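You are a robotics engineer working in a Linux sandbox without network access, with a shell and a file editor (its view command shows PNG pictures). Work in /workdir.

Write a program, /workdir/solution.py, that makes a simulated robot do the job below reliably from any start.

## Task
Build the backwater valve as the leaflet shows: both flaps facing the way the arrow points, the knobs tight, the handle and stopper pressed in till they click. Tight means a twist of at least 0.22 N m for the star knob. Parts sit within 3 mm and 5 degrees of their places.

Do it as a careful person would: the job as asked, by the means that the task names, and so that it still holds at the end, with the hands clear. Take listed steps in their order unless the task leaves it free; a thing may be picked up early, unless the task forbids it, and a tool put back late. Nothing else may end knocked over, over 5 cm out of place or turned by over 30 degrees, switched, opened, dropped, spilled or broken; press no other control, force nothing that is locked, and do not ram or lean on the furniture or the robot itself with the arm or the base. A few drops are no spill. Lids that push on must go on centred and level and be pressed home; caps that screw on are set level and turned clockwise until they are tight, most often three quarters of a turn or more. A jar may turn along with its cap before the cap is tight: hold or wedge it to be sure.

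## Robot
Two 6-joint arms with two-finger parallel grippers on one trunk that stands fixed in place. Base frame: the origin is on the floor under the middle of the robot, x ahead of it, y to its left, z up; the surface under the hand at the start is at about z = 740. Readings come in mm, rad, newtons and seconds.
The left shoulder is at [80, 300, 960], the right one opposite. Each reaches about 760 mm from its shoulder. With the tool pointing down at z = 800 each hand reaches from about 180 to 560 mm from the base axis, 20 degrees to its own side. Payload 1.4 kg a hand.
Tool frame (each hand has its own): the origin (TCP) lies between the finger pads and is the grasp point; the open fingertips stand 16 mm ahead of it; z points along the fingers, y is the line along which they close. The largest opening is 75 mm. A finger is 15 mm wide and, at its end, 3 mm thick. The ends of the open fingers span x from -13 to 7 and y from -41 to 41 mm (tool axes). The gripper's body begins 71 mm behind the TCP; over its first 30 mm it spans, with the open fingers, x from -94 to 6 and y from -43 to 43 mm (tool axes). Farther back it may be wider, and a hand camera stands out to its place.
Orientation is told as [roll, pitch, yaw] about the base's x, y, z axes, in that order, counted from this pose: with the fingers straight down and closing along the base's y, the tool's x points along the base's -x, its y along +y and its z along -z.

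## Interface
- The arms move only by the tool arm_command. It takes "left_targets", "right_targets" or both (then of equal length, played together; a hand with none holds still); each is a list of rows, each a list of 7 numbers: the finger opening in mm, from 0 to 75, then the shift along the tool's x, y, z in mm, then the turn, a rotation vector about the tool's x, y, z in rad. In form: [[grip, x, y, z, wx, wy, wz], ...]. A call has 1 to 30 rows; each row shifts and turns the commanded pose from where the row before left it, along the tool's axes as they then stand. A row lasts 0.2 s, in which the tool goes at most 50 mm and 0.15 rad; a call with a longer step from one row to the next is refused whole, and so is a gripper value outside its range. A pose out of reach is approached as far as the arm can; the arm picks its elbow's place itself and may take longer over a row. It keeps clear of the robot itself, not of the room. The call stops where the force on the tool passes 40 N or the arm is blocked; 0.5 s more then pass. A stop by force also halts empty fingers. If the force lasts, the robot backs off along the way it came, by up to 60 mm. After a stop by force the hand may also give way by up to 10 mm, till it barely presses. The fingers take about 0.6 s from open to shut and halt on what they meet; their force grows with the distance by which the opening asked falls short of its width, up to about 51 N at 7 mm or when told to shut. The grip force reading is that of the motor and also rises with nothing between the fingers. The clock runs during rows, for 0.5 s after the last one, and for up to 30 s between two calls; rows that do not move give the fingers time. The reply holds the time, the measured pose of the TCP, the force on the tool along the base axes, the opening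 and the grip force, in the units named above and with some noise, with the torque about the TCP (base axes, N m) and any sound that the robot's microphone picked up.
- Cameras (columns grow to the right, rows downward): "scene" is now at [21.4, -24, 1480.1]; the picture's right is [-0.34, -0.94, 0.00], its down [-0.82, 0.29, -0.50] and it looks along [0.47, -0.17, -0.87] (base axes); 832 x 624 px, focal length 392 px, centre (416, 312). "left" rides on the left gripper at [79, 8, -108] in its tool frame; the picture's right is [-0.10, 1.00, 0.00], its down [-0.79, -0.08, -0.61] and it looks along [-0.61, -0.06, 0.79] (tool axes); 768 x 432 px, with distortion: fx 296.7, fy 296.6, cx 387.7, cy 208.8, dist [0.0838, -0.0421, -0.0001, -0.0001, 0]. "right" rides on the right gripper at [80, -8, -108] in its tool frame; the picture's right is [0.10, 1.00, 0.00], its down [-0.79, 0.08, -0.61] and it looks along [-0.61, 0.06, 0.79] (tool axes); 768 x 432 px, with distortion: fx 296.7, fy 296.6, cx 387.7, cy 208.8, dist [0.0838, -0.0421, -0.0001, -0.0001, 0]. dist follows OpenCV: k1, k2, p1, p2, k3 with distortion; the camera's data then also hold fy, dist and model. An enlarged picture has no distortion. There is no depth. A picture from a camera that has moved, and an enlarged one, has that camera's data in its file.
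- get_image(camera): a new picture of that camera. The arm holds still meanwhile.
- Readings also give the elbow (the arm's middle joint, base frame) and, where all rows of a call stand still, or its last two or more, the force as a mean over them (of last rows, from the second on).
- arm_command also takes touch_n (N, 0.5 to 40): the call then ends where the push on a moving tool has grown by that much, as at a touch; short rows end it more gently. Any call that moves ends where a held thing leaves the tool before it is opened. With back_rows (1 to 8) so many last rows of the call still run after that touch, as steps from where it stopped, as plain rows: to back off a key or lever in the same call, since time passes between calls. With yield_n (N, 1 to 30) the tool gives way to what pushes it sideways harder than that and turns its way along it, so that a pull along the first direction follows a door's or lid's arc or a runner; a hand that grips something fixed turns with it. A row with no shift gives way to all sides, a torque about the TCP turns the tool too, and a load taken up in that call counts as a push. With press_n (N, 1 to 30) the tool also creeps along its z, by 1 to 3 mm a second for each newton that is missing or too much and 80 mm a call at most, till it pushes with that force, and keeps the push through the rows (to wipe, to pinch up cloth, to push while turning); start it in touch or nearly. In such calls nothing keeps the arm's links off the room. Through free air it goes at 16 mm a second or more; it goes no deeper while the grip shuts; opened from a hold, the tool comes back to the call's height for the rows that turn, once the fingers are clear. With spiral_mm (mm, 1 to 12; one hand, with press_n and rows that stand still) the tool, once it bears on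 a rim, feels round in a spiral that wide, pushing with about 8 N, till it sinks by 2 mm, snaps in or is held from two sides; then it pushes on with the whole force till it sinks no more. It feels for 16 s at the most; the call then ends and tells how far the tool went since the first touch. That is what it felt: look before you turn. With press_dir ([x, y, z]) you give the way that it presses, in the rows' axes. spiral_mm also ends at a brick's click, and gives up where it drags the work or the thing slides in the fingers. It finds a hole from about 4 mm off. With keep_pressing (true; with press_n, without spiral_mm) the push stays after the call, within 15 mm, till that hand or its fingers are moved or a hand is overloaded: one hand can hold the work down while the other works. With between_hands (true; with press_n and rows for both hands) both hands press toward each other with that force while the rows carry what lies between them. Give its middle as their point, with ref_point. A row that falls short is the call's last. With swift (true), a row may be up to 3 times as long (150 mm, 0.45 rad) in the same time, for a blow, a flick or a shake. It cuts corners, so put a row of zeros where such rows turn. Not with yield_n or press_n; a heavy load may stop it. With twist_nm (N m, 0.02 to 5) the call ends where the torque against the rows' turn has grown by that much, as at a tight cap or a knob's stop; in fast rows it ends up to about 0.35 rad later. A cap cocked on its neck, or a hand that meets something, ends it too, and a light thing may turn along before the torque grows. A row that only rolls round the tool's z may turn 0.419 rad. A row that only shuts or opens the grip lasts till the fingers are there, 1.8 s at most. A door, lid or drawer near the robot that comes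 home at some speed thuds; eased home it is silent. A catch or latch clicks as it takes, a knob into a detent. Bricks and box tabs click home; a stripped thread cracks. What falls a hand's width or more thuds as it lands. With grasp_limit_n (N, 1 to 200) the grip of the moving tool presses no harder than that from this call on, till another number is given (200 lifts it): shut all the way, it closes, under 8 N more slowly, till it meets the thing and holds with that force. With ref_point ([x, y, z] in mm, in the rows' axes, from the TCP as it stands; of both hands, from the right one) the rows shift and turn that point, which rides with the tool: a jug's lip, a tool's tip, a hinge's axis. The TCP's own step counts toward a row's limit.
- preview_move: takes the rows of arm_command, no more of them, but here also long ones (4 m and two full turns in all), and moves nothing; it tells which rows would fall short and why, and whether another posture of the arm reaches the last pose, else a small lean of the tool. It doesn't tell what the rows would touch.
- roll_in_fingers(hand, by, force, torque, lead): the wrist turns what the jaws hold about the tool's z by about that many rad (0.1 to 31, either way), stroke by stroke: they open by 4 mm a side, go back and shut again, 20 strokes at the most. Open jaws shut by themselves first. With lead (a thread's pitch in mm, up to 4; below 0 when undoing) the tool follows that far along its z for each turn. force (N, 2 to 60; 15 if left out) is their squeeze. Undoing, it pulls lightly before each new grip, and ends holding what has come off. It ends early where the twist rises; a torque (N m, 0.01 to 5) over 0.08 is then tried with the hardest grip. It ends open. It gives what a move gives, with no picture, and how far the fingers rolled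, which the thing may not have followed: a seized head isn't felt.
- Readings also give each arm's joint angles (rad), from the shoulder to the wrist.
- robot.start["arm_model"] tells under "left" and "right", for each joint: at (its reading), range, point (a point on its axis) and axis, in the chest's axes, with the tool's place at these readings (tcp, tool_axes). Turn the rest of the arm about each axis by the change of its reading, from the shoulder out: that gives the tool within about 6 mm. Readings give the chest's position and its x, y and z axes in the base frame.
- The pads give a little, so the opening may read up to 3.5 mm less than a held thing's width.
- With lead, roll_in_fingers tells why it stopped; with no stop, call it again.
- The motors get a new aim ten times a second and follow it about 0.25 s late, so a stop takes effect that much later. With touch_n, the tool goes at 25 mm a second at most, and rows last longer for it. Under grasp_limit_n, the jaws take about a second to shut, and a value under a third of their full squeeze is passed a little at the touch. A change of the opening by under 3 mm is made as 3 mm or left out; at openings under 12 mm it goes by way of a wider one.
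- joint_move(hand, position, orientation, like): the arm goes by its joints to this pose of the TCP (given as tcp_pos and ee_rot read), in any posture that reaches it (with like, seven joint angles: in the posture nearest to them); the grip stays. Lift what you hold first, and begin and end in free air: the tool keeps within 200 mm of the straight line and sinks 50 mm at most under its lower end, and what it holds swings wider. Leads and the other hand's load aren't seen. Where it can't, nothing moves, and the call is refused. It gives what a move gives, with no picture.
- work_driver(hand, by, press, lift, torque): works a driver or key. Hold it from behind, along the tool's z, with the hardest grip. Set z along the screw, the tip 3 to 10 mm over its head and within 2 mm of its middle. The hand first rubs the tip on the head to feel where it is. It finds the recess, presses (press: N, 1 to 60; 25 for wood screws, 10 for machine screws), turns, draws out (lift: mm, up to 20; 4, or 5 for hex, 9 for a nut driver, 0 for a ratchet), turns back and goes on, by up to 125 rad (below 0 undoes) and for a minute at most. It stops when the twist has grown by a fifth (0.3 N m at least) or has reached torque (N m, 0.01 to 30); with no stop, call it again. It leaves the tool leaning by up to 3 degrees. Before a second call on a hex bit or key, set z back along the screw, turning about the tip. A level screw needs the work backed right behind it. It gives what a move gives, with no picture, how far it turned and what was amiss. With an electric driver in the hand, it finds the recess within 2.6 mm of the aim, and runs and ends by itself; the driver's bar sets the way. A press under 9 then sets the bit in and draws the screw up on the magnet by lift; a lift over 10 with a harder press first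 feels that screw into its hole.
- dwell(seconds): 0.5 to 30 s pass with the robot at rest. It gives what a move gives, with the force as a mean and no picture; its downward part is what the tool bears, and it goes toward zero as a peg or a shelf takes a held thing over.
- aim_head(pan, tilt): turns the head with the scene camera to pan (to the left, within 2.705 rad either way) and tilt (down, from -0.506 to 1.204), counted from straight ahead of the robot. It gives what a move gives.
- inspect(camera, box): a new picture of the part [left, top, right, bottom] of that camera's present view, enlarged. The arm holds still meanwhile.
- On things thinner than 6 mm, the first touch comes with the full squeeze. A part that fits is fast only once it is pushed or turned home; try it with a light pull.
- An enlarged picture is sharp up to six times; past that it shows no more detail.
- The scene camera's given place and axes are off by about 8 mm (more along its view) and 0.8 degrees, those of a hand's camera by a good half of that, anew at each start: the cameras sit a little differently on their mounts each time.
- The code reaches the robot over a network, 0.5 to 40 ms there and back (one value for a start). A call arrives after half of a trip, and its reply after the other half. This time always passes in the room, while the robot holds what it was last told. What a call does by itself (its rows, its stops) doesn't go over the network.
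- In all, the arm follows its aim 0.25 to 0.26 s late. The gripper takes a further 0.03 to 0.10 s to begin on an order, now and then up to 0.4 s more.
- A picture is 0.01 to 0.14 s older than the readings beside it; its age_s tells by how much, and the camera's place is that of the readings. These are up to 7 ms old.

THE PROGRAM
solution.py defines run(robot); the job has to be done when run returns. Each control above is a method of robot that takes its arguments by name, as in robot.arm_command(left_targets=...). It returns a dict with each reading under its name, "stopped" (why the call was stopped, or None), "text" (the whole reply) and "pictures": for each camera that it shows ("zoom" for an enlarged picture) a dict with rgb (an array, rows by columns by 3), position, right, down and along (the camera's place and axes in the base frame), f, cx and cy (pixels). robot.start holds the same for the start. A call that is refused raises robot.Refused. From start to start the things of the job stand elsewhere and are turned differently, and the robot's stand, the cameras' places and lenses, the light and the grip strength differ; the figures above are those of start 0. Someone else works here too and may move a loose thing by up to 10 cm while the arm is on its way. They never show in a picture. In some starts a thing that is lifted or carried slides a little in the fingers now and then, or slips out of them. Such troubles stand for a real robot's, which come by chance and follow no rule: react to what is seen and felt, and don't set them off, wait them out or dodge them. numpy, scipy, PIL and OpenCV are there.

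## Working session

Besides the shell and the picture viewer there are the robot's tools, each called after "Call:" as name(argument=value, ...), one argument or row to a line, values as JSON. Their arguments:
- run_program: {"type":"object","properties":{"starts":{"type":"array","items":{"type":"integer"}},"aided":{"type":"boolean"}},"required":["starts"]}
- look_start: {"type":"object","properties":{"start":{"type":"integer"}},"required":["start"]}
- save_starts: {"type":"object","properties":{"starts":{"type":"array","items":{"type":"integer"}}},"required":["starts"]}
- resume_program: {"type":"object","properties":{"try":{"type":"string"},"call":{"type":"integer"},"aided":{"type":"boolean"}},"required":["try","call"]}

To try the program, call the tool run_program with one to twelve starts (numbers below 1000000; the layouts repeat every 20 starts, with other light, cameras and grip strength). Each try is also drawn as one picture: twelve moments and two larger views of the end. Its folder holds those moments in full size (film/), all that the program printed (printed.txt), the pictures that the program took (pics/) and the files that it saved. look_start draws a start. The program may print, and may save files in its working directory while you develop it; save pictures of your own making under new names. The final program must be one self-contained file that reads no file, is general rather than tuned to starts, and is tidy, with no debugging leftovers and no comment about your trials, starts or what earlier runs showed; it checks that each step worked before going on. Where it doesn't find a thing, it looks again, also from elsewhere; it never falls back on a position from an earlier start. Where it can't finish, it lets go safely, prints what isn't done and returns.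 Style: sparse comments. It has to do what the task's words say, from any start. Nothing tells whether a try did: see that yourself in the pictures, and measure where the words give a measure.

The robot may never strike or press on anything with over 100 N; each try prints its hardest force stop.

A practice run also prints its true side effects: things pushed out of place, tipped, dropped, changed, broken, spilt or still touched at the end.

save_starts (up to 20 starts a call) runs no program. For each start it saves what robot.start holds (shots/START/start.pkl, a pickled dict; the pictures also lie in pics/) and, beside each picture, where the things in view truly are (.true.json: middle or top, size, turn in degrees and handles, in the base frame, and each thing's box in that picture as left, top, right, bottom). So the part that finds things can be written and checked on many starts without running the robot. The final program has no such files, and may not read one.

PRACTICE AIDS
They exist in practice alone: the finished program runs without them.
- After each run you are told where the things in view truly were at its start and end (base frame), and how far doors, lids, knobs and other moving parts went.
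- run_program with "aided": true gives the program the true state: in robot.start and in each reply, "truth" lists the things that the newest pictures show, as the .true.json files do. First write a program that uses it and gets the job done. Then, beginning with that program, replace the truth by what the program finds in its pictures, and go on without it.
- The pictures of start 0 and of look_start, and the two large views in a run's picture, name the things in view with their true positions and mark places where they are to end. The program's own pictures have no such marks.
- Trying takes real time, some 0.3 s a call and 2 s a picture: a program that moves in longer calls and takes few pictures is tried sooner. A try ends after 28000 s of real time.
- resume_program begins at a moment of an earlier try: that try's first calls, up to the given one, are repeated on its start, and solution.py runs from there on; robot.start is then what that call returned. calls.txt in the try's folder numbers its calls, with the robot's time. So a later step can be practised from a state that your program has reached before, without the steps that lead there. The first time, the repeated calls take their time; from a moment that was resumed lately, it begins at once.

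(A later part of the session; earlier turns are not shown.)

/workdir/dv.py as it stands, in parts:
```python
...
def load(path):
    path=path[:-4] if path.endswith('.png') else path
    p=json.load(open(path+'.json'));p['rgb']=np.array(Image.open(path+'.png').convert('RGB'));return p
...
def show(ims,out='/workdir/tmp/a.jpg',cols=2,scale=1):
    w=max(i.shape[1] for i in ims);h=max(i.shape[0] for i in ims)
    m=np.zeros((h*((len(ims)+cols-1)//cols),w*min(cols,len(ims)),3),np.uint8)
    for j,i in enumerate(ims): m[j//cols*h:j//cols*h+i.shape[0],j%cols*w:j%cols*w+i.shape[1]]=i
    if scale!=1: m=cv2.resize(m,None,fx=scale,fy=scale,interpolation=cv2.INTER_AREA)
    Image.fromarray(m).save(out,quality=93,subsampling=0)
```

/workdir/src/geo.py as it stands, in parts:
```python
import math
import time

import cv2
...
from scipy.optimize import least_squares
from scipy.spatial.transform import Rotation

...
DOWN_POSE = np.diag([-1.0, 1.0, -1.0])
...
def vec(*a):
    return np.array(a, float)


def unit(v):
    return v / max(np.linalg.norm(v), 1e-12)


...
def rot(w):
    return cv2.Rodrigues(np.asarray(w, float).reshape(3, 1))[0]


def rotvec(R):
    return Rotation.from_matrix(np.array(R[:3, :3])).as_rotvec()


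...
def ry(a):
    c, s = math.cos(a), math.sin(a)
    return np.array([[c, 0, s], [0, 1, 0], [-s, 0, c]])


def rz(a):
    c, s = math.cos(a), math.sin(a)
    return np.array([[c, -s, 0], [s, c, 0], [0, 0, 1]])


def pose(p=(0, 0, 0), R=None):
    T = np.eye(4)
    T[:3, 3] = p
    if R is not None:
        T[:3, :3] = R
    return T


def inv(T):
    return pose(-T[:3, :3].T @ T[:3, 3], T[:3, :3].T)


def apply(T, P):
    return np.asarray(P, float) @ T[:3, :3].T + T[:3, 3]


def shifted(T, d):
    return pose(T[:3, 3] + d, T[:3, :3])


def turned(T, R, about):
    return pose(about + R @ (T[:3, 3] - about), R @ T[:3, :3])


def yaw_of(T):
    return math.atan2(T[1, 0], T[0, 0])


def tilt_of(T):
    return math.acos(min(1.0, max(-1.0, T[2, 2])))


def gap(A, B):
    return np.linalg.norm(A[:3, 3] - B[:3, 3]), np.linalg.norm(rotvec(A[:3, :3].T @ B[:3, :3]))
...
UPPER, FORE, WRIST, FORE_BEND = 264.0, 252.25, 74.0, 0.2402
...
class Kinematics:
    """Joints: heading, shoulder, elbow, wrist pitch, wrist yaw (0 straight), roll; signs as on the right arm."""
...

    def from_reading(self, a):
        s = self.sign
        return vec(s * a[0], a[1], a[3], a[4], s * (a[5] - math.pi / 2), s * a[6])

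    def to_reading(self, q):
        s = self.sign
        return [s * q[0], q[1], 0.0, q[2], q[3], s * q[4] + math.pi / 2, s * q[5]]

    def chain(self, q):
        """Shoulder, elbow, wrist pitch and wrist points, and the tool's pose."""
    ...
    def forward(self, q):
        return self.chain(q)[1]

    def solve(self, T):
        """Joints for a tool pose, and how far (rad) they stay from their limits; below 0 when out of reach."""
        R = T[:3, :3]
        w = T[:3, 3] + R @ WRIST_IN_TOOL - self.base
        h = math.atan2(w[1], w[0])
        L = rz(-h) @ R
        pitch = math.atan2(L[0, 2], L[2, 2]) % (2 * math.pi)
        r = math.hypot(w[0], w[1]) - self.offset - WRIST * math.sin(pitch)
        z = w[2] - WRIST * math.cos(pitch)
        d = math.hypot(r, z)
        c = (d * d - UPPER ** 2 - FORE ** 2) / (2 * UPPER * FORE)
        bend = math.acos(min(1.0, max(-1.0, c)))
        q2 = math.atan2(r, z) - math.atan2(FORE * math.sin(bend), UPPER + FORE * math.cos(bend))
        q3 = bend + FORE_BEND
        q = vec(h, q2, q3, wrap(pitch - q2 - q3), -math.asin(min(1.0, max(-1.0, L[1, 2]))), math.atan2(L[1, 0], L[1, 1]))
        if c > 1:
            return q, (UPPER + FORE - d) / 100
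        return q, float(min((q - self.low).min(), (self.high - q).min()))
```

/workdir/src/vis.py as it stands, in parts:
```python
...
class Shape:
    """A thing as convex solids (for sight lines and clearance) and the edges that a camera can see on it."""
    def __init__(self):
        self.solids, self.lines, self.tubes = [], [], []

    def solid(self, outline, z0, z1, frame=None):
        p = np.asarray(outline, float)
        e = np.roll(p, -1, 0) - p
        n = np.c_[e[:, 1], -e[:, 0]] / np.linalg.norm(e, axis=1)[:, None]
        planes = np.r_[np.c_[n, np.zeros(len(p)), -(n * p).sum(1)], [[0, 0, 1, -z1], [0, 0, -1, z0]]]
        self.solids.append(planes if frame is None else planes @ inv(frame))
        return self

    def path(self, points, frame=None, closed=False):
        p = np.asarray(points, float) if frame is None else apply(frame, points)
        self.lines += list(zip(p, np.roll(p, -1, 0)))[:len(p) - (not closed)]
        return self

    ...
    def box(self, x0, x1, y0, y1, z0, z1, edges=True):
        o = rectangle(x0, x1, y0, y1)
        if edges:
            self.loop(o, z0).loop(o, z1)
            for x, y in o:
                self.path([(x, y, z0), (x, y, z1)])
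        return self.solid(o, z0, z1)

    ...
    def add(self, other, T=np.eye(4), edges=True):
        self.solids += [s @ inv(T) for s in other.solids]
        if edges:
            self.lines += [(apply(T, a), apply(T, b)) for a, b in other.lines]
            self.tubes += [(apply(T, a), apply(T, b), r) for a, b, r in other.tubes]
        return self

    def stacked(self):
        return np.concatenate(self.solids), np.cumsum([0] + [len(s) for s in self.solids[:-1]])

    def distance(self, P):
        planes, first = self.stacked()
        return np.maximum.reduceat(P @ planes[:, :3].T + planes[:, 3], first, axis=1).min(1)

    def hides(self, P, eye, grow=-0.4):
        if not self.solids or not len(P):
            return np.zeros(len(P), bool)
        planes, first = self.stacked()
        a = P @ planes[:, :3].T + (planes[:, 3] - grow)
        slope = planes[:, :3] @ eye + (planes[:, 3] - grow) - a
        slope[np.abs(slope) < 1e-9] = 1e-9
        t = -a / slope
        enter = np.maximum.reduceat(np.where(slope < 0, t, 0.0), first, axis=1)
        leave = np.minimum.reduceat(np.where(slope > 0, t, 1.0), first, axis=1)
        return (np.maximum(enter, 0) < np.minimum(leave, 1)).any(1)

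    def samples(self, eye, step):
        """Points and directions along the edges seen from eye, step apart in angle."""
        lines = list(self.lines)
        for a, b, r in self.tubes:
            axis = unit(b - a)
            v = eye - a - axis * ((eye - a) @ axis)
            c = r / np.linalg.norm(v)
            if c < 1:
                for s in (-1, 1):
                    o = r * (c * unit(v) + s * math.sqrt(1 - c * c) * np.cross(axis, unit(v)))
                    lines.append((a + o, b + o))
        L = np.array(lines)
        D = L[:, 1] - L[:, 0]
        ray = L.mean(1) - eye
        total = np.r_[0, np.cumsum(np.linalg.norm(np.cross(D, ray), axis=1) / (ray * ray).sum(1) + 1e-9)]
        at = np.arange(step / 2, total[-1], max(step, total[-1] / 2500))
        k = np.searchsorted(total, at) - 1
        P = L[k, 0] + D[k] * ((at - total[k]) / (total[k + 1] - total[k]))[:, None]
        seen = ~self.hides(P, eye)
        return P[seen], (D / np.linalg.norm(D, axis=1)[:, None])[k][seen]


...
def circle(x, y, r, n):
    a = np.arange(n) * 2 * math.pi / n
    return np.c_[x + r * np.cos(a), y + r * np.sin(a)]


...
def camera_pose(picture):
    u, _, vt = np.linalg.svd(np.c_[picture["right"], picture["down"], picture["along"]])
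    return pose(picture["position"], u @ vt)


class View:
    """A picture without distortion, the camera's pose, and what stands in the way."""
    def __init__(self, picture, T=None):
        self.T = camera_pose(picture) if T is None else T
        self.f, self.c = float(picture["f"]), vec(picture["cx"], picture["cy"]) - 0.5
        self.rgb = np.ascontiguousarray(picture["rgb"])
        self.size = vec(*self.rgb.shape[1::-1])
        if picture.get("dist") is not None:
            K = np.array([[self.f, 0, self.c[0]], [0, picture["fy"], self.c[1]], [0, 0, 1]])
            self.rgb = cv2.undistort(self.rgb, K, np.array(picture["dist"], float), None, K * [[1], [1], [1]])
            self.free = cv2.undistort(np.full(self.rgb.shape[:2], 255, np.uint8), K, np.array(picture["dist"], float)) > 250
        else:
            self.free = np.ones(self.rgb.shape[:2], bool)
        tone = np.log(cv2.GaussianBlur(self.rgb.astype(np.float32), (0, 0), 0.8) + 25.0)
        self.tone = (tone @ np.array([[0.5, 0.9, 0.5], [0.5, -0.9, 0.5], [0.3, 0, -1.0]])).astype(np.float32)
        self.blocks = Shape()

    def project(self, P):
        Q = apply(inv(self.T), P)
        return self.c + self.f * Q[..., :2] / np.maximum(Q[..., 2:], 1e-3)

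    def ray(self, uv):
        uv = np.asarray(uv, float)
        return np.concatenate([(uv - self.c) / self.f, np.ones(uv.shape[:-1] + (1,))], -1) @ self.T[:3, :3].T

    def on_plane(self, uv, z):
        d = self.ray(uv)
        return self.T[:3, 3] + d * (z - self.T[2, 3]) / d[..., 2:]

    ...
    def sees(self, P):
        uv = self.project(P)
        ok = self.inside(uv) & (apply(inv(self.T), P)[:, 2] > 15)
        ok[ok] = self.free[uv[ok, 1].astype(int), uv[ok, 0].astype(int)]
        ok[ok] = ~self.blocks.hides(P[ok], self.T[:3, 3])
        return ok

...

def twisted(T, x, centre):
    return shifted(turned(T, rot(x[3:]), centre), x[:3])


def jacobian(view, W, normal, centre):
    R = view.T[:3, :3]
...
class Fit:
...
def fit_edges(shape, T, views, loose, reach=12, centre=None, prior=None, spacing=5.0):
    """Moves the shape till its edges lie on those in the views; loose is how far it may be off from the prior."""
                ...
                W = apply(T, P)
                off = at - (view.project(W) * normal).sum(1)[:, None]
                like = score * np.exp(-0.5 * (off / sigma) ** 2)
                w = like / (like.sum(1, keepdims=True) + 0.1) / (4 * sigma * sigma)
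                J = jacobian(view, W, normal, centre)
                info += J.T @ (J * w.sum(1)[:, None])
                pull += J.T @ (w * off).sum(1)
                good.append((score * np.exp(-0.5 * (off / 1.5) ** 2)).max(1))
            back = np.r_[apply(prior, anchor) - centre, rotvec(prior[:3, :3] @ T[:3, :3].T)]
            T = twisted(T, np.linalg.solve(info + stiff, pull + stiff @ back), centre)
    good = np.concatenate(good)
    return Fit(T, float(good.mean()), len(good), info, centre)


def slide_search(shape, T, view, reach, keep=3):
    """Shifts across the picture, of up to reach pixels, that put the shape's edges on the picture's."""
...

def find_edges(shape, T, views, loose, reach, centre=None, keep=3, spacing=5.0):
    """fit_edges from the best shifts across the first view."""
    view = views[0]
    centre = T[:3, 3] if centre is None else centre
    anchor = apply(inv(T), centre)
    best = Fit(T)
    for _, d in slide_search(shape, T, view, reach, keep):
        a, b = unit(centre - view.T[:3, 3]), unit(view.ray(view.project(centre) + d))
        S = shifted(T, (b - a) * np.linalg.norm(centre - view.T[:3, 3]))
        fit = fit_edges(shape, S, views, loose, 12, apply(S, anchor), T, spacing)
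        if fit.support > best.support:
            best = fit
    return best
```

View /workdir/tmp/a.jpg

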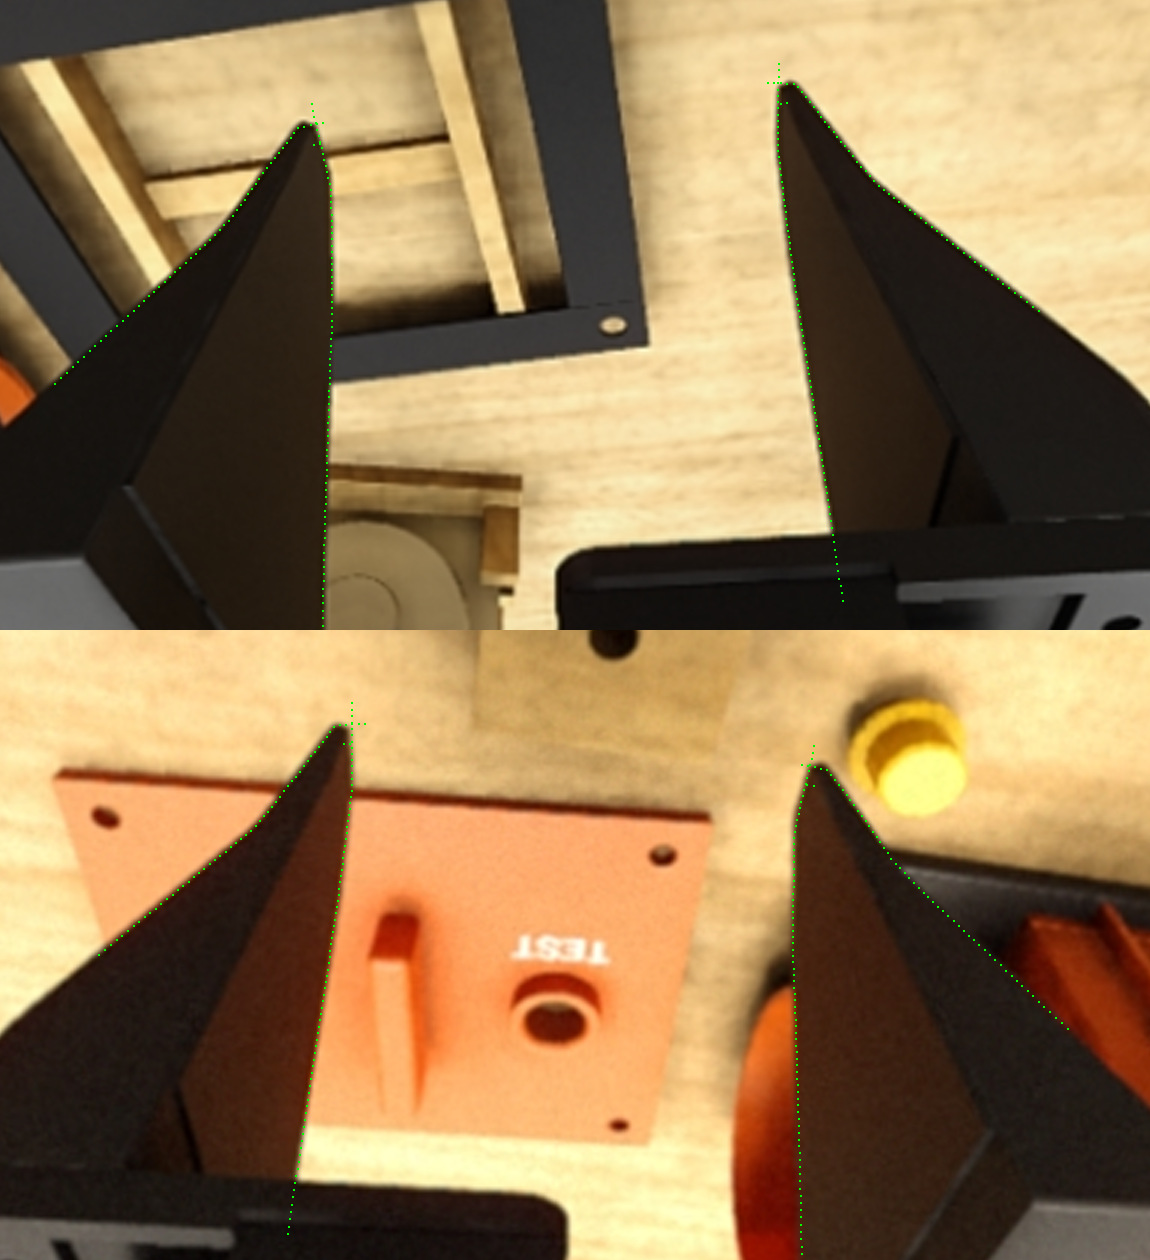

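```bash
cd /workdir && cat > tmp/t.py <<'E'
exec(open('/workdir/dv.py').read())
L=pickle.load(open('runs/004_start2/log.pkl','rb'))
for e in [e for e in L if e['tag'] in('tips','hand') and 'pic' in e][:3]:
    print(e['tag'],{k:v for k,v in e['pic'].items() if k!='rgb'},e['pic']['rgb'].shape)
st=[e for e in L if e['tag']=='start'][0]['start']
print({k:v for k,v in st.items() if k not in('pictures','text','arm_model')})
print({k:v for k,v in st['pictures']['scene'].items() if k!='rgb'})
k=Kinematics(st,'right');print(np.degrees(k.low),np.degrees(k.high),k.base,k.offset)
E
python3 tmp/t.py; python3 tmp/cal2.py
```

```text
hand {'position': array([  31.4,   -2.1, 1486.3]), 'right': array([-0.03, -1.  ,  0.  ]), 'down': array([-0.82,  0.02, -0.57]), 'along': array([ 0.57, -0.02, -0.82]), 'f': 1263.1, 'cx': 116.8, 'cy': 432.4, 'age_s': 0.029} (624, 832, 3)
hand {'position': array([ 318.7, -157.5, 1088.8]), 'right': array([-0.1 ,  0.99, -0.  ]), 'down': array([0.78, 0.08, 0.61]), 'along': array([ 0.61,  0.06, -0.79]), 'f': 296.7, 'cx': 387.7, 'cy': 208.8, 'fy': 296.6, 'dist': array([ 0.08, -0.04, -0.  , -0.  ,  0.  ]), 'model': 'radial', 'age_s': 0.019} (432, 768, 3)
tips {'position': array([ 318.7, -157.5, 1088.8]), 'right': array([-0.1 ,  0.99, -0.  ]), 'down': array([0.78, 0.08, 0.61]), 'along': array([ 0.61,  0.06, -0.79]), 'f': 764.8, 'cx': 329.0, 'cy': 227.1, 'age_s': 0.022} (435, 768, 3)
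{'stopped': None, 'time_s': 0.0, 'left_tcp_pos': [399.0, 300.3, 884.8], 'left_ee_rot': [0.003, -0.004, -0.003], 'left_contact_force': [-0.1, 0.4, 0.5], 'left_ft_torque': [-0.05, -0.03, 0.05], 'left_opening': 75.1, 'left_finger_force': 0.1, 'left_joint angles': [0.002, 0.471, 0.0, 1.62, 1.045, 1.574, -0.002], 'left_elbow': [200.0, 300.0, 1194.9], 'right_tcp_pos': [399.1, -300.4, 884.2], 'right_ee_rot': [-0.004, -0.002, 0.004], 'right_contact_force': [-0.7, -0.2, 0.6], 'right_ft_torque': [-0.01, -0.03, -0.02], 'right_opening': 75.1, 'right_finger_force': 0.1, 'right_joint angles': [0.002, 0.473, 0.0, 1.62, 1.045, 1.574, -0.002], 'right_elbow': [200.0, -300.1, 1195.0], 'chest position': [0.2, -0.0, 960.0], 'chest axes': [[1.0, 0.0, 0.0], [0.0, 1.0, 0.0], [0.0, 0.0, 1.0]], 'head pan, tilt': [-0.026, 0.969]}
{'position': array([  31.4,   -2.1, 1486.3]), 'right': array([-0.03, -1.  ,  0.  ]), 'down': array([-0.82,  0.02, -0.57]), 'along': array([ 0.57, -0.02, -0.82]), 'f': 346.1, 'cx': 416.0, 'cy': 312.0, 'age_s': 0.027}
[-148.    -88.     13.76  -88.    -88.   -118.  ] [173. 118. 175.  88.  88. 118.] [  60. -300.  960.] 20.0
left off cost 258 rms [4.27 4.71 4.25 0.33 0.51 0.35]
    off [ 0.01  1.41 -0.94  0.    0.44  4.16] mount [0. 0. 0.] [0. 0. 0.] grav [0. 0. 0. 0. 0. 0.] sign [0. 0. 0. 0. 0. 0.] base [0. 0. 0.] [0. 0. 0.]
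left off+mount cost 74 rms [1.73 1.56 2.64 0.33 0.43 0.26]
    off [ 0.05  1.13 -0.94  0.16  0.8   4.31] mount [ 4.91  0.75 -1.83] [0.06 0.28 0.14] grav [0. 0. 0. 0. 0. 0.] sign [0. 0. 0. 0. 0. 0.] base [0. 0. 0.] [0. 0. 0.]
left off+mount+grav cost 64 rms [1.68 1.35 2.63 0.3  0.38 0.26]
    off [ 0.03  0.53 -2.75  0.54  0.79  4.29] mount [ 4.93 -0.49 -0.23] [0.08 0.29 0.15] grav [-0.    0.04  0.32 -0.11  0.78  0.42] sign [0. 0. 0. 0. 0. 0.] base [0. 0. 0.] [0. 0. 0.]
left off+mount+grav+sign cost 53 rms [1.73 1.33 2.37 0.3  0.38 0.23]
    off [ 0.03  0.49 -2.56  0.45  0.8   4.24] mount [ 5.08 -1.24 -0.54] [0.02 0.27 0.14] grav [-0.    0.02  0.29 -0.1   0.74  0.05] sign [ 0.    0.2  -0.08  0.12  0.02  1.01] base [0. 0. 0.] [0. 0. 0.]
left off+mount+grav+sign+base cost 46 rms [1.51 1.22 1.95 0.3  0.3  0.19]
    off [ 0.04  0.47 -1.98  0.44  0.89  4.16] mount [ 5.41 -0.29 -1.35] [0.1  0.23 0.12] grav [-0.    0.02  0.24 -0.16  0.75  0.05] sign [ 0.    0.26 -0.07  0.05  0.07  0.94] base [ 1.11 -0.31 -1.69] [ 0.04 -0.43  0.  ]
right off cost 205 rms [3.35 4.67 3.01 0.36 0.32 0.3 ]
    off [-0.5  -1.3   1.77 -1.86 -1.53 -2.5 ] mount [0. 0. 0.] [0. 0. 0.] grav [0. 0. 0. 0. 0. 0.] sign [0. 0. 0. 0. 0. 0.] base [0. 0. 0.] [0. 0. 0.]
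right off+mount cost 105 rms [1.87 2.09 1.65 0.35 0.36 0.3 ]
    off [-0.39 -0.47  1.08 -1.96 -1.51 -2.22] mount [ 4.33 -0.55 -4.85] [ 0.07 -0.04 -0.19] grav [0. 0. 0. 0. 0. 0.] sign [0. 0. 0. 0. 0. 0.] base [0. 0. 0.] [0. 0. 0.]
right off+mount+grav cost 72 rms [1.57 2.08 0.99 0.3  0.28 0.31]
    off [-0.34 -1.26  1.81 -2.09 -1.43 -2.24] mount [ 4.27 -0.95 -3.9 ] [ 0.07 -0.03 -0.17] grav [-0.    0.07 -0.08  0.19  0.56  0.65] sign [0. 0. 0. 0. 0. 0.] base [0. 0. 0.] [0. 0. 0.]
right off+mount+grav+sign cost 52 rms [1.56 1.97 0.99 0.3  0.28 0.25]
    off [-0.24 -1.45  1.6  -1.98 -1.24 -2.14] mount [ 3.71 -1.35 -3.75] [ 0.12  0.03 -0.13] grav [ 0.    0.05 -0.07  0.15  0.19  0.05] sign [-0.    0.32  0.06  0.07  0.2   0.76] base [0. 0. 0.] [0. 0. 0.]
right off+mount+grav+sign+base cost 45 rms [1.5  1.67 0.92 0.24 0.25 0.21]
    off [-0.47 -1.2   0.72 -1.62 -1.3  -2.34] mount [ 3.44 -1.23 -3.  ] [ 0.14  0.06 -0.11] grav [-0.    0.04 -0.03  0.1   0.05  0.04] sign [0.   0.24 0.03 0.08 0.11 0.63] base [-2.86  1.12 -1.4 ] [-0.1   0.2  -0.02]
```

```bash
cd /workdir && python3 - <<'E'
import re
s=open('src/geo.py').read()
s=s.replace("import math\nimport time\n","import functools\nimport itertools\nimport math\n").replace("from scipy.spatial.transform","from scipy.spatial import ConvexHull\nfrom scipy.spatial.transform")
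s=s.replace('''def turned(T, R, about):
    return pose(about + R @ (T[:3, 3] - about), R @ T[:3, :3])
''','''def turned(T, R, about):
    return pose(about + R @ (T[:3, 3] - about), R @ T[:3, :3])


def twisted(T, x, centre):
    return shifted(turned(T, rot(x[3:]), centre), x[:3])


def twist_between(A, B, centre):
    """The x with which twisted(A, x, centre) is B."""
    D = B @ inv(A)
    return np.r_[apply(D, centre) - centre, rotvec(D)]
''')
s=s.replace('''    def to_reading(self, q):
        s = self.sign
        return [s * q[0], q[1], 0.0, q[2], q[3], s * q[4] + math.pi / 2, s * q[5]]

''','')
s=s.replace('''    def from_reading(self, a):
        s = self.sign
        return vec(s * a[0], a[1], a[3], a[4], s * (a[5] - math.pi / 2), s * a[6])
''','''    def from_reading(self, a):
        s = self.sign
        return vec(s * a[0], a[1], a[3], a[4], s * (a[5] - math.pi / 2), s * a[6])

    def margin(self, q):
        return float(min((q - self.low).min(), (self.high - q).min()))
''')
s=s.replace('''        if c > 1:
            return q, (UPPER + FORE - d) / 100
        return q, float(min((q - self.low).min(), (self.high - q).min()))''','''        return q, (UPPER + FORE - d) / 100 if c > 1 else self.margin(q)

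    def load(self, q):
        """Rough torques (N m) that the arm's own weight puts on its joints."""
        pts, T = self.chain(q)
        at = np.array([*(pts[:-1] + pts[1:]) / 2, pts[3], apply(T, (-40, 0, -100))])
        weight = vec(13.7, 9.8, 4.4, 3.9, 6.9) / 1000
        carried, moment = np.cumsum(weight[::-1])[::-1], np.cumsum((at * weight[:, None])[::-1], 0)[::-1]
        arm = moment - pts[[0, 1, 2, 3, 3]] * carried[:, None]
        across = vec(-math.sin(q[0]), math.cos(q[0]), 0)
        axes = np.array([across, across, across, T[:3, :3] @ rz(-q[5])[:, 0], T[:3, 2]])
        return np.r_[0.0, axes[:, 1] * arm[:, 0] - axes[:, 0] * arm[:, 1]]''')
open('src/geo.py','w').write(s)
s=open('src/vis.py').read()
s=s.replace('''def twisted(T, x, centre):
    return shifted(turned(T, rot(x[3:]), centre), x[:3])


''','')
s=s.replace('''        self.solids, self.lines, self.tubes = [], [], []
''','''        self.solids, self.corners, self.lines, self.tubes = [], [], [], []

    def hull(self, points, frame=None):
        p = np.asarray(points, float) if frame is None else apply(frame, points)
        self.solids.append(np.unique(ConvexHull(p).equations.round(6), axis=0))
        self.corners.append(p)
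        return self
''')
a=s.index("        p = np.asarray(outline, float)\n        e = np.roll");b=s.index("    def path(")
s=s[:a]+'''        return self.hull([(x, y, z) for x, y in outline for z in (z0, z1)], frame)

'''+s[b:]
s=s.replace('''        self.solids += [s @ inv(T) for s in other.solids]
''','''        self.solids += [s @ inv(T) for s in other.solids]
        self.corners += [apply(T, p) for p in other.corners]
''')
s=s.replace('''    def distance(self, P):''','''    @functools.cached_property
    def cloud(self):
        """Points about a centimetre apart all over the surface."""
        points = list(self.corners)
        for p in self.corners:
            for tri in p[ConvexHull(p).simplices]:
                n = int(np.linalg.norm(tri - np.roll(tri, 1, 0), axis=1).max() / 6) + 1
                points.append(np.array([(i, j, n - i - j) for i in range(n + 1) for j in range(n + 1 - i)]) @ tri / n)
        points, corners = np.concatenate(points), sum(map(len, self.corners))
        points = points[np.union1d(np.unique(np.floor(points / 12), axis=0, return_index=True)[1], range(corners))]
        return points[self.distance(points) > -1]

    @functools.cached_property
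    def bounds(self):
        p = np.concatenate(self.corners)
        return p.min(0), p.max(0)

    def distance(self, P):''')
s=s.replace('''            back = np.r_[apply(prior, anchor) - centre, rotvec(prior[:3, :3] @ T[:3, :3].T)]
            T = twisted(T, np.linalg.solve(info + stiff, pull + stiff @ back), centre)''','''            T = twisted(T, np.linalg.solve(info + stiff, pull + stiff @ twist_between(T, prior, centre)), centre)''')
open('src/vis.py','w').write(s)
E
cat > src/hand.py <<'E'


# ---------------------------------------------------------------- the hands

FINGER_LEVELS = [(16, -3, 2.2), (12, -7, 2.8), (-12, -25, 5.8), (-20, -30, 7.5), (-44, -47, 17), (-52, -58, 25), (-62, -92, 27)]
CAMERA_SIDE = {"left": 8.0, "right": -8.0}


@functools.lru_cache(None)
def hand_shape(hand, opening):
    """In tool axes; the fingers come first."""
    s = Shape()
    for side in (-1, 1):
        for levels in (FINGER_LEVELS[:3], FINGER_LEVELS[2:5], FINGER_LEVELS[4:]):
            s.hull([(x, side * (opening / 2 + y), z) for z, back, thick in levels for x in (back, 6.5) for y in (0, thick)])
    wide = max(opening / 2 + 27, 45)
    s.box(-94, 10, -wide, wide, -80, -60, False).box(-96, 18, -48, 48, -100, -80, False)
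    s.solid(circle(-44, 0, 36, 10), -205, -100)
    y = CAMERA_SIDE[hand]
    s.hull([(x, y + d, z + e) for x, z in ((-15, -135), (88, -121)) for d in (-7, 7) for e in (-7, 7)])
    return s.hull(list(itertools.product((-13, 13), repeat=3)), pose((89, y, -120), ry(-0.657)))


def link_balls(joints):
    """Balls (centre, radius) that cover the upper arm, forearm and wrist."""
    balls = [np.c_[np.linspace(a, b, n), np.full(n, r)] for a, b, n, r in
             zip(joints, joints[1:], (6, 7, 3), (52, 50, 42))]
    return np.concatenate(balls)[2:]


def link_shape(joints):
    s = Shape()
    for a, b, r in zip(joints, joints[1:], (58, 55, 45)):
        s.hull([p + r * unit(vec(*d)) for p in (a, b) for d in itertools.product((-1, 0, 1), repeat=3) if sum(map(abs, d)) in (1, 3)])
    return s
E
cat > tmp/t.py <<'E'
import os;os.environ['MODS']='geo vis parts hand'
exec(open('/workdir/dv.py').read())
import time
t=time.time();S=hand_shape('right',75);print(len(S.cloud),len(S.stacked()[0]),time.time()-t, len(BODY.stacked()[0]),len(LID.cloud),len(GATE.cloud))
L=pickle.load(open('runs/004_start2/log.pkl','rb'))
st=[e for e in L if e['tag']=='start'][0]['start'];k=Kinematics(st,'right')
ims=[];M=None
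for i,e in enumerate(L):
    if e['tag']=='hand' and 'cmd' in e: M=e
    if e['tag']=='hand' and e['h']=='scene':
        v=View(e['pic']);q=M['q']+np.radians([-.5,-.5,1.1,-1.9,-1.5,-2.3]);pts,T=k.chain(q);g=[75,75,75,0,30][len(ims)]
        im=v.rgb.copy()
        for u,w in v.project(apply(T,hand_shape('right',g).cloud)): cv2.circle(im,(int(u),int(w)),1,(0,255,0),-1)
        for b in link_balls(pts):
            u,w=v.project(b[:3]);cv2.circle(im,(int(u),int(w)),int(b[3]*v.f/apply(inv(v.T),b[:3])[2]),(0,255,255),1)
        ims.append(im)
show(ims[:4],scale=.9)
q=vec(.3,.5,1.2,.4,.5,.6);print(k.load(q))
E
python3 tmp/t.py
```

```text
723 80 0.022919893264770508 138 405 272
[ 0.   10.24  6.21  1.17 -0.1  -0.01]
```

View /workdir/tmp/a.jpg

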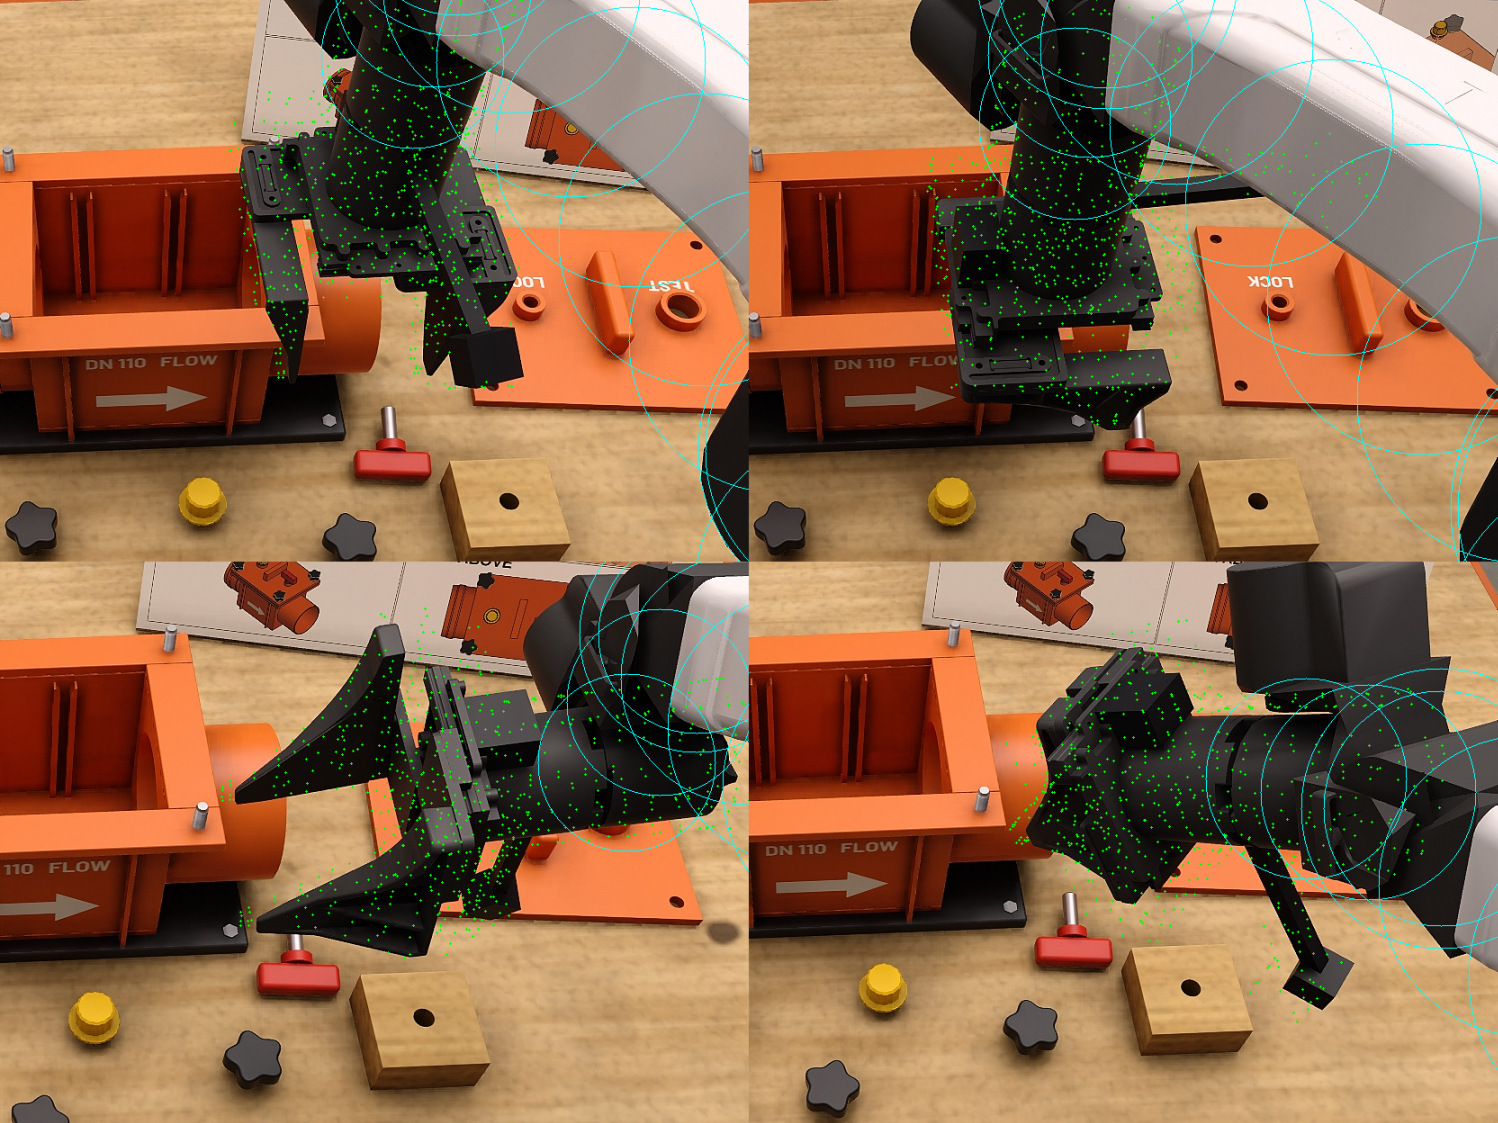

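```bash
cd /workdir && python3 - <<'E'
s=open('src/vis.py').read()
a=s.index("    def hides(self");b=s.index("    def samples(")
s=s[:a]+'''    def hides(self, P, eye, grow=-0.4):
        hidden = np.zeros(len(P), bool)
        if not self.solids:
            return hidden
        low, high = self.bounds
        rays = P - eye
        near = (np.linalg.norm(np.cross(rays, (low + high) / 2 - eye), axis=1)
                < (np.linalg.norm(high - low) / 2 + 8) * np.linalg.norm(rays, axis=1))
        if near.any():
            planes, first = self.planes
            a = P[near] @ planes[:, :3].T + (planes[:, 3] - grow)
            slope = planes[:, :3] @ eye + (planes[:, 3] - grow) - a
            slope[np.abs(slope) < 1e-9] = 1e-9
            t = -a / slope
            enter = np.maximum.reduceat(np.where(slope < 0, t, 0.0), first, axis=1)
            leave = np.minimum.reduceat(np.where(slope > 0, t, 1.0), first, axis=1)
            hidden[near] = (np.maximum(enter, 0) < np.minimum(leave, 1)).any(1)
        return hidden

'''+s[b:]
s=s.replace('''    def stacked(self):
''','''    @functools.cached_property
    def planes(self):
''').replace("self.stacked()","self.planes")
s=s.replace('''    def hides(self''','''    def clearance(self, P, radius=0.0, within=60.0):
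        low, high = self.bounds
        near = np.maximum(low - P, P - high).max(1) < within + radius
        return min(within, (self.distance(P[near]) - (radius * np.ones(len(P)))[near]).min()) if near.any() else within

    def hides(self''')
s=s.replace('''        self.blocks = Shape()

''','''        self.blocks = {}

    def without(self, *names):
        view = copy.copy(self)
        view.blocks = {name: block for name, block in self.blocks.items() if name not in names}
        return view

''')
s=s.replace('''        ok[ok] = ~self.blocks.hides(P[ok], self.T[:3, 3])
''','''        for shape, T, grow in self.blocks.values():
            ok[ok] = ~shape.hides(apply(inv(T), P[ok]), apply(inv(T), self.T[:3, 3]), grow)
''')
a=s.index("def find_edges")
s=s[:a]+'''def find_edges(shape, T, views, loose, reach, level=False, centre=None, keep=3, spacing=5.0):
    """fit_edges from the best shifts across the first view; with level the shape slides at its height."""
    view, best = views[0], Fit(T)
    middle = apply(T, sum(shape.bounds) / 2)
    anchor = apply(inv(T), middle if centre is None else centre)
    for _, d in slide_search(shape, T, view, reach, keep):
        S = shifted(T, slid(view, middle, d, level))
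        fit = fit_edges(shape, S, views, loose, 12, apply(S, anchor), T, spacing)
        if fit.support > best.support:
            best = fit
    return best
'''
s=s.replace('''def find_edges''','''def slid(view, point, pixels, level):
    uv = view.project(point) + pixels
    if level:
        return view.on_plane(uv, point[2]) - point
    return view.T[:3, 3] + unit(view.ray(uv)) * np.linalg.norm(point - view.T[:3, 3]) - point


def find_edges''')
open('src/vis.py','w').write(s)
s=open('src/geo.py').read()
s=s.replace("import functools","import copy\nimport functools")
open('src/geo.py','w').write(s)
E
cat > src/arm.py <<'E'


# ---------------------------------------------------------------- arms and cameras

HANDS = ("left", "right")
OPEN = 75.0
STAND = Shape().box(-300, 150, -430, 430, 0, 915, False).box(-120, 90, -90, 90, 900, 1560, False)
# Expected sizes of an arm's errors: joint offsets, sag, play, and where it stands from the work.
ERROR_SIZES = np.r_[[0.03] * 5, 0.06, 1e-6, 0.001, 0.002, 0.004, 0.006, 0.006, 1e-6, 0.004, 0.004, 0.004, 0.004, 0.015,
                    15, 15, 1.5, 0.003, 0.003, 0.015]
MOUNT_SIZES = vec(4, 4, 4, 0.006, 0.006, 0.006)


class Trouble(Exception):
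    """A step that did not work."""


class Thing:
    def __init__(self, name, shape, T):
        self.name, self.shape, self.T = name, shape, T


class Camera:
    def __init__(self, cell, name):
        self.cell, self.name = cell, name
        self.wide = cell.robot.start["pictures"][name]

    def sight(self, T=None):
        """An empty view from where the camera is, or from T."""
        view = copy.copy(self.blank)
        view.T, view.blocks = self.pose() if T is None else T, self.cell.blocks(self.name)
        return view

    @functools.cached_property
    def blank(self):
        return View(self.wide)

    def look(self, points=None, margin=0.0):
        """A new picture: the whole, or the part that holds the points and a margin (mm) round them."""
        box = None if points is None else self.box(np.atleast_2d(points), margin)
        if box is None:
            picture = self.cell.call("get_image", camera=self.name)["pictures"][self.name]
        else:
            picture = self.cell.call("inspect", camera=self.name, box=box)["pictures"]["zoom"]
        view = View(picture, self.pose())
        view.blocks = self.cell.blocks(self.name)
        return view

    def box(self, points, margin):
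        view = self.sight()
        depth = apply(inv(view.T), points)[:, 2:]
        if depth.min() < 30:
            return None
        uv, pad = view.project(points), margin * view.f / depth
        low, high = np.clip((uv - pad).min(0), 0, view.size), np.clip((uv + pad).max(0), 0, view.size)
        share = max(((high - low) / view.size).max(), 1 / 6)
        if share > 0.85:
            return None
        size = np.round(view.size * share)
        corner = np.round(np.clip((low + high - size) / 2, 0, view.size - size))
        return [int(v) for v in (*corner, *(corner + size))]


class Head(Camera):
    def __init__(self, cell):
        super().__init__(cell, "scene")
        self.given, self.fix = camera_pose(self.wide), np.eye(4)
        self.home = self.angles = tuple(cell.robot.start["head pan, tilt"])

    def pose(self):
        return self.given @ self.fix

    def turn(self, pan, tilt):
        if (pan, tilt) != self.angles:
            self.cell.call("aim_head", pan=float(pan), tilt=float(tilt))
            self.angles = (pan, tilt)
            self.given = camera_pose(self.cell.call("get_image", camera="scene")["pictures"]["scene"])


class Arm(Camera):
    """Poses are true ones, unless they are called read or aim: those are as the motors tell them."""

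    def __init__(self, cell, hand):
        super().__init__(cell, hand)
        self.kin = Kinematics(cell.robot.start, hand)
        self.take(cell.robot.start)
        self.aim, self.grip = self.read, OPEN
        self.errors, self.sightings = np.zeros(len(ERROR_SIZES)), []
        self.mount = self.mount_prior = inv(self.read) @ camera_pose(self.wide)
        self.mount_weight = np.diag(1 / MOUNT_SIZES)
        self.held, self.grasp = None, np.eye(4)
        self.rest = vec(-1.2 * self.kin.sign, -0.3, 1.7, 1.2, 0, 0)

    def take(self, reply):
        h = self.name
        if h + "_tcp_pos" in reply:
            self.read = pose(reply[h + "_tcp_pos"], Rotation.from_euler("xyz", reply[h + "_ee_rot"]).as_matrix() @ DOWN_POSE)
            self.q = self.kin.solve(self.read)[0]
            self.opening = float(reply[h + "_opening"])
            self.force, self.torque = vec(*reply[h + "_contact_force"]), vec(*reply[h + "_ft_torque"])

    # ---- what the joints' errors do

    def bend(self, q, e):
        load = self.kin.load(q)
        return e[:6] + e[6:12] * load + e[12:18] * np.tanh(load / 0.1)

    def place(self, q=None, errors=None):
        q, e = self.q if q is None else q, self.errors if errors is None else errors
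        return twisted(self.kin.forward(q + self.bend(q, e)), e[18:24], self.kin.base)

    def pose(self):
        return self.place() @ self.mount

    def joints_for(self, T):
        """The motors' angles for a tool pose, and their margin from the limits."""
        true, margin = self.kin.solve(inv(twisted(np.eye(4), self.errors[18:24], self.kin.base)) @ T)
        if margin < -0.12 or true[2] <= FORE_BEND:
            return true, margin
        q = true - self.bend(true - self.errors[:6], self.errors)
        return q, self.kin.margin(q)

    def aim_for(self, T):
        return self.kin.forward(self.joints_for(T)[0])

    def learn(self, shape, T, fit):
        """Takes in how a shape known to be at T was seen from here."""
        spread = 4 * np.linalg.inv(fit.info + np.diag([1e-4] * 3 + [1.0] * 3)) + np.diag(vec(0.7, 0.7, 0.7, 0.002, 0.002, 0.002) ** 2)
        self.sightings.append((self.q, T @ inv(fit.T) @ self.pose(), np.linalg.cholesky(np.linalg.inv(spread)).T))
        n = len(ERROR_SIZES)

        def mount(x):
            return twisted(self.mount_prior, x[n:], self.mount_prior[:3, 3])

        def misfit(x):
            out = [x[:n] / ERROR_SIZES, self.mount_weight @ x[n:]]
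            for q, camera, weight in self.sightings:
                tool = self.place(q, x)
                r = weight @ twist_between(camera, tool @ mount(x), tool[:3, 3])
                out.append(r / (1 + r @ r / 25) ** 0.25)
            return np.concatenate(out)

        x = np.r_[self.errors, twist_between(self.mount_prior, self.mount, self.mount_prior[:3, 3])]
        x = least_squares(misfit, x, x_scale=np.r_[ERROR_SIZES, MOUNT_SIZES], max_nfev=6).x
        self.errors, self.mount = x[:n], mount(x)

    # ---- room

    def shape(self, opening=None):
        return hand_shape(self.name, 4 * math.ceil((self.opening if opening is None else opening) / 4 - 0.2))

    def bodies(self, q=None):
        joints = self.kin.chain((self.q if q is None else q) + self.errors[:6])[0]
        return [(self.shape(), self.place(q)), (link_shape(joints), pose(-self.errors[18:21] * -1))]

    def room(self, q, obstacles, opening=None, load=None, T=None):
        """How far the arm, its hand and a load (points in tool axes) stay from the obstacles and the table."""
        T = self.place(q) if T is None else T
        hand = self.shape(opening).cloud
        points = apply(T, hand if load is None else np.r_[hand, load])
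        balls = link_balls(self.kin.chain(q + self.errors[:6])[0] + self.errors[18:21])
        radius = np.r_[np.zeros(len(points)), balls[:, 3]]
        points = np.r_[points, balls[:, :3]]
        room = min((points[:, 2] - radius).min() - TABLE, STAND.clearance(points[:-6 - 3], 0.0) if False else 60.0)
        for shape, frame in obstacles:
            room = min(room, shape.clearance(apply(inv(frame), points), radius))
        return room
E
echo
```

```text
(no output)
```

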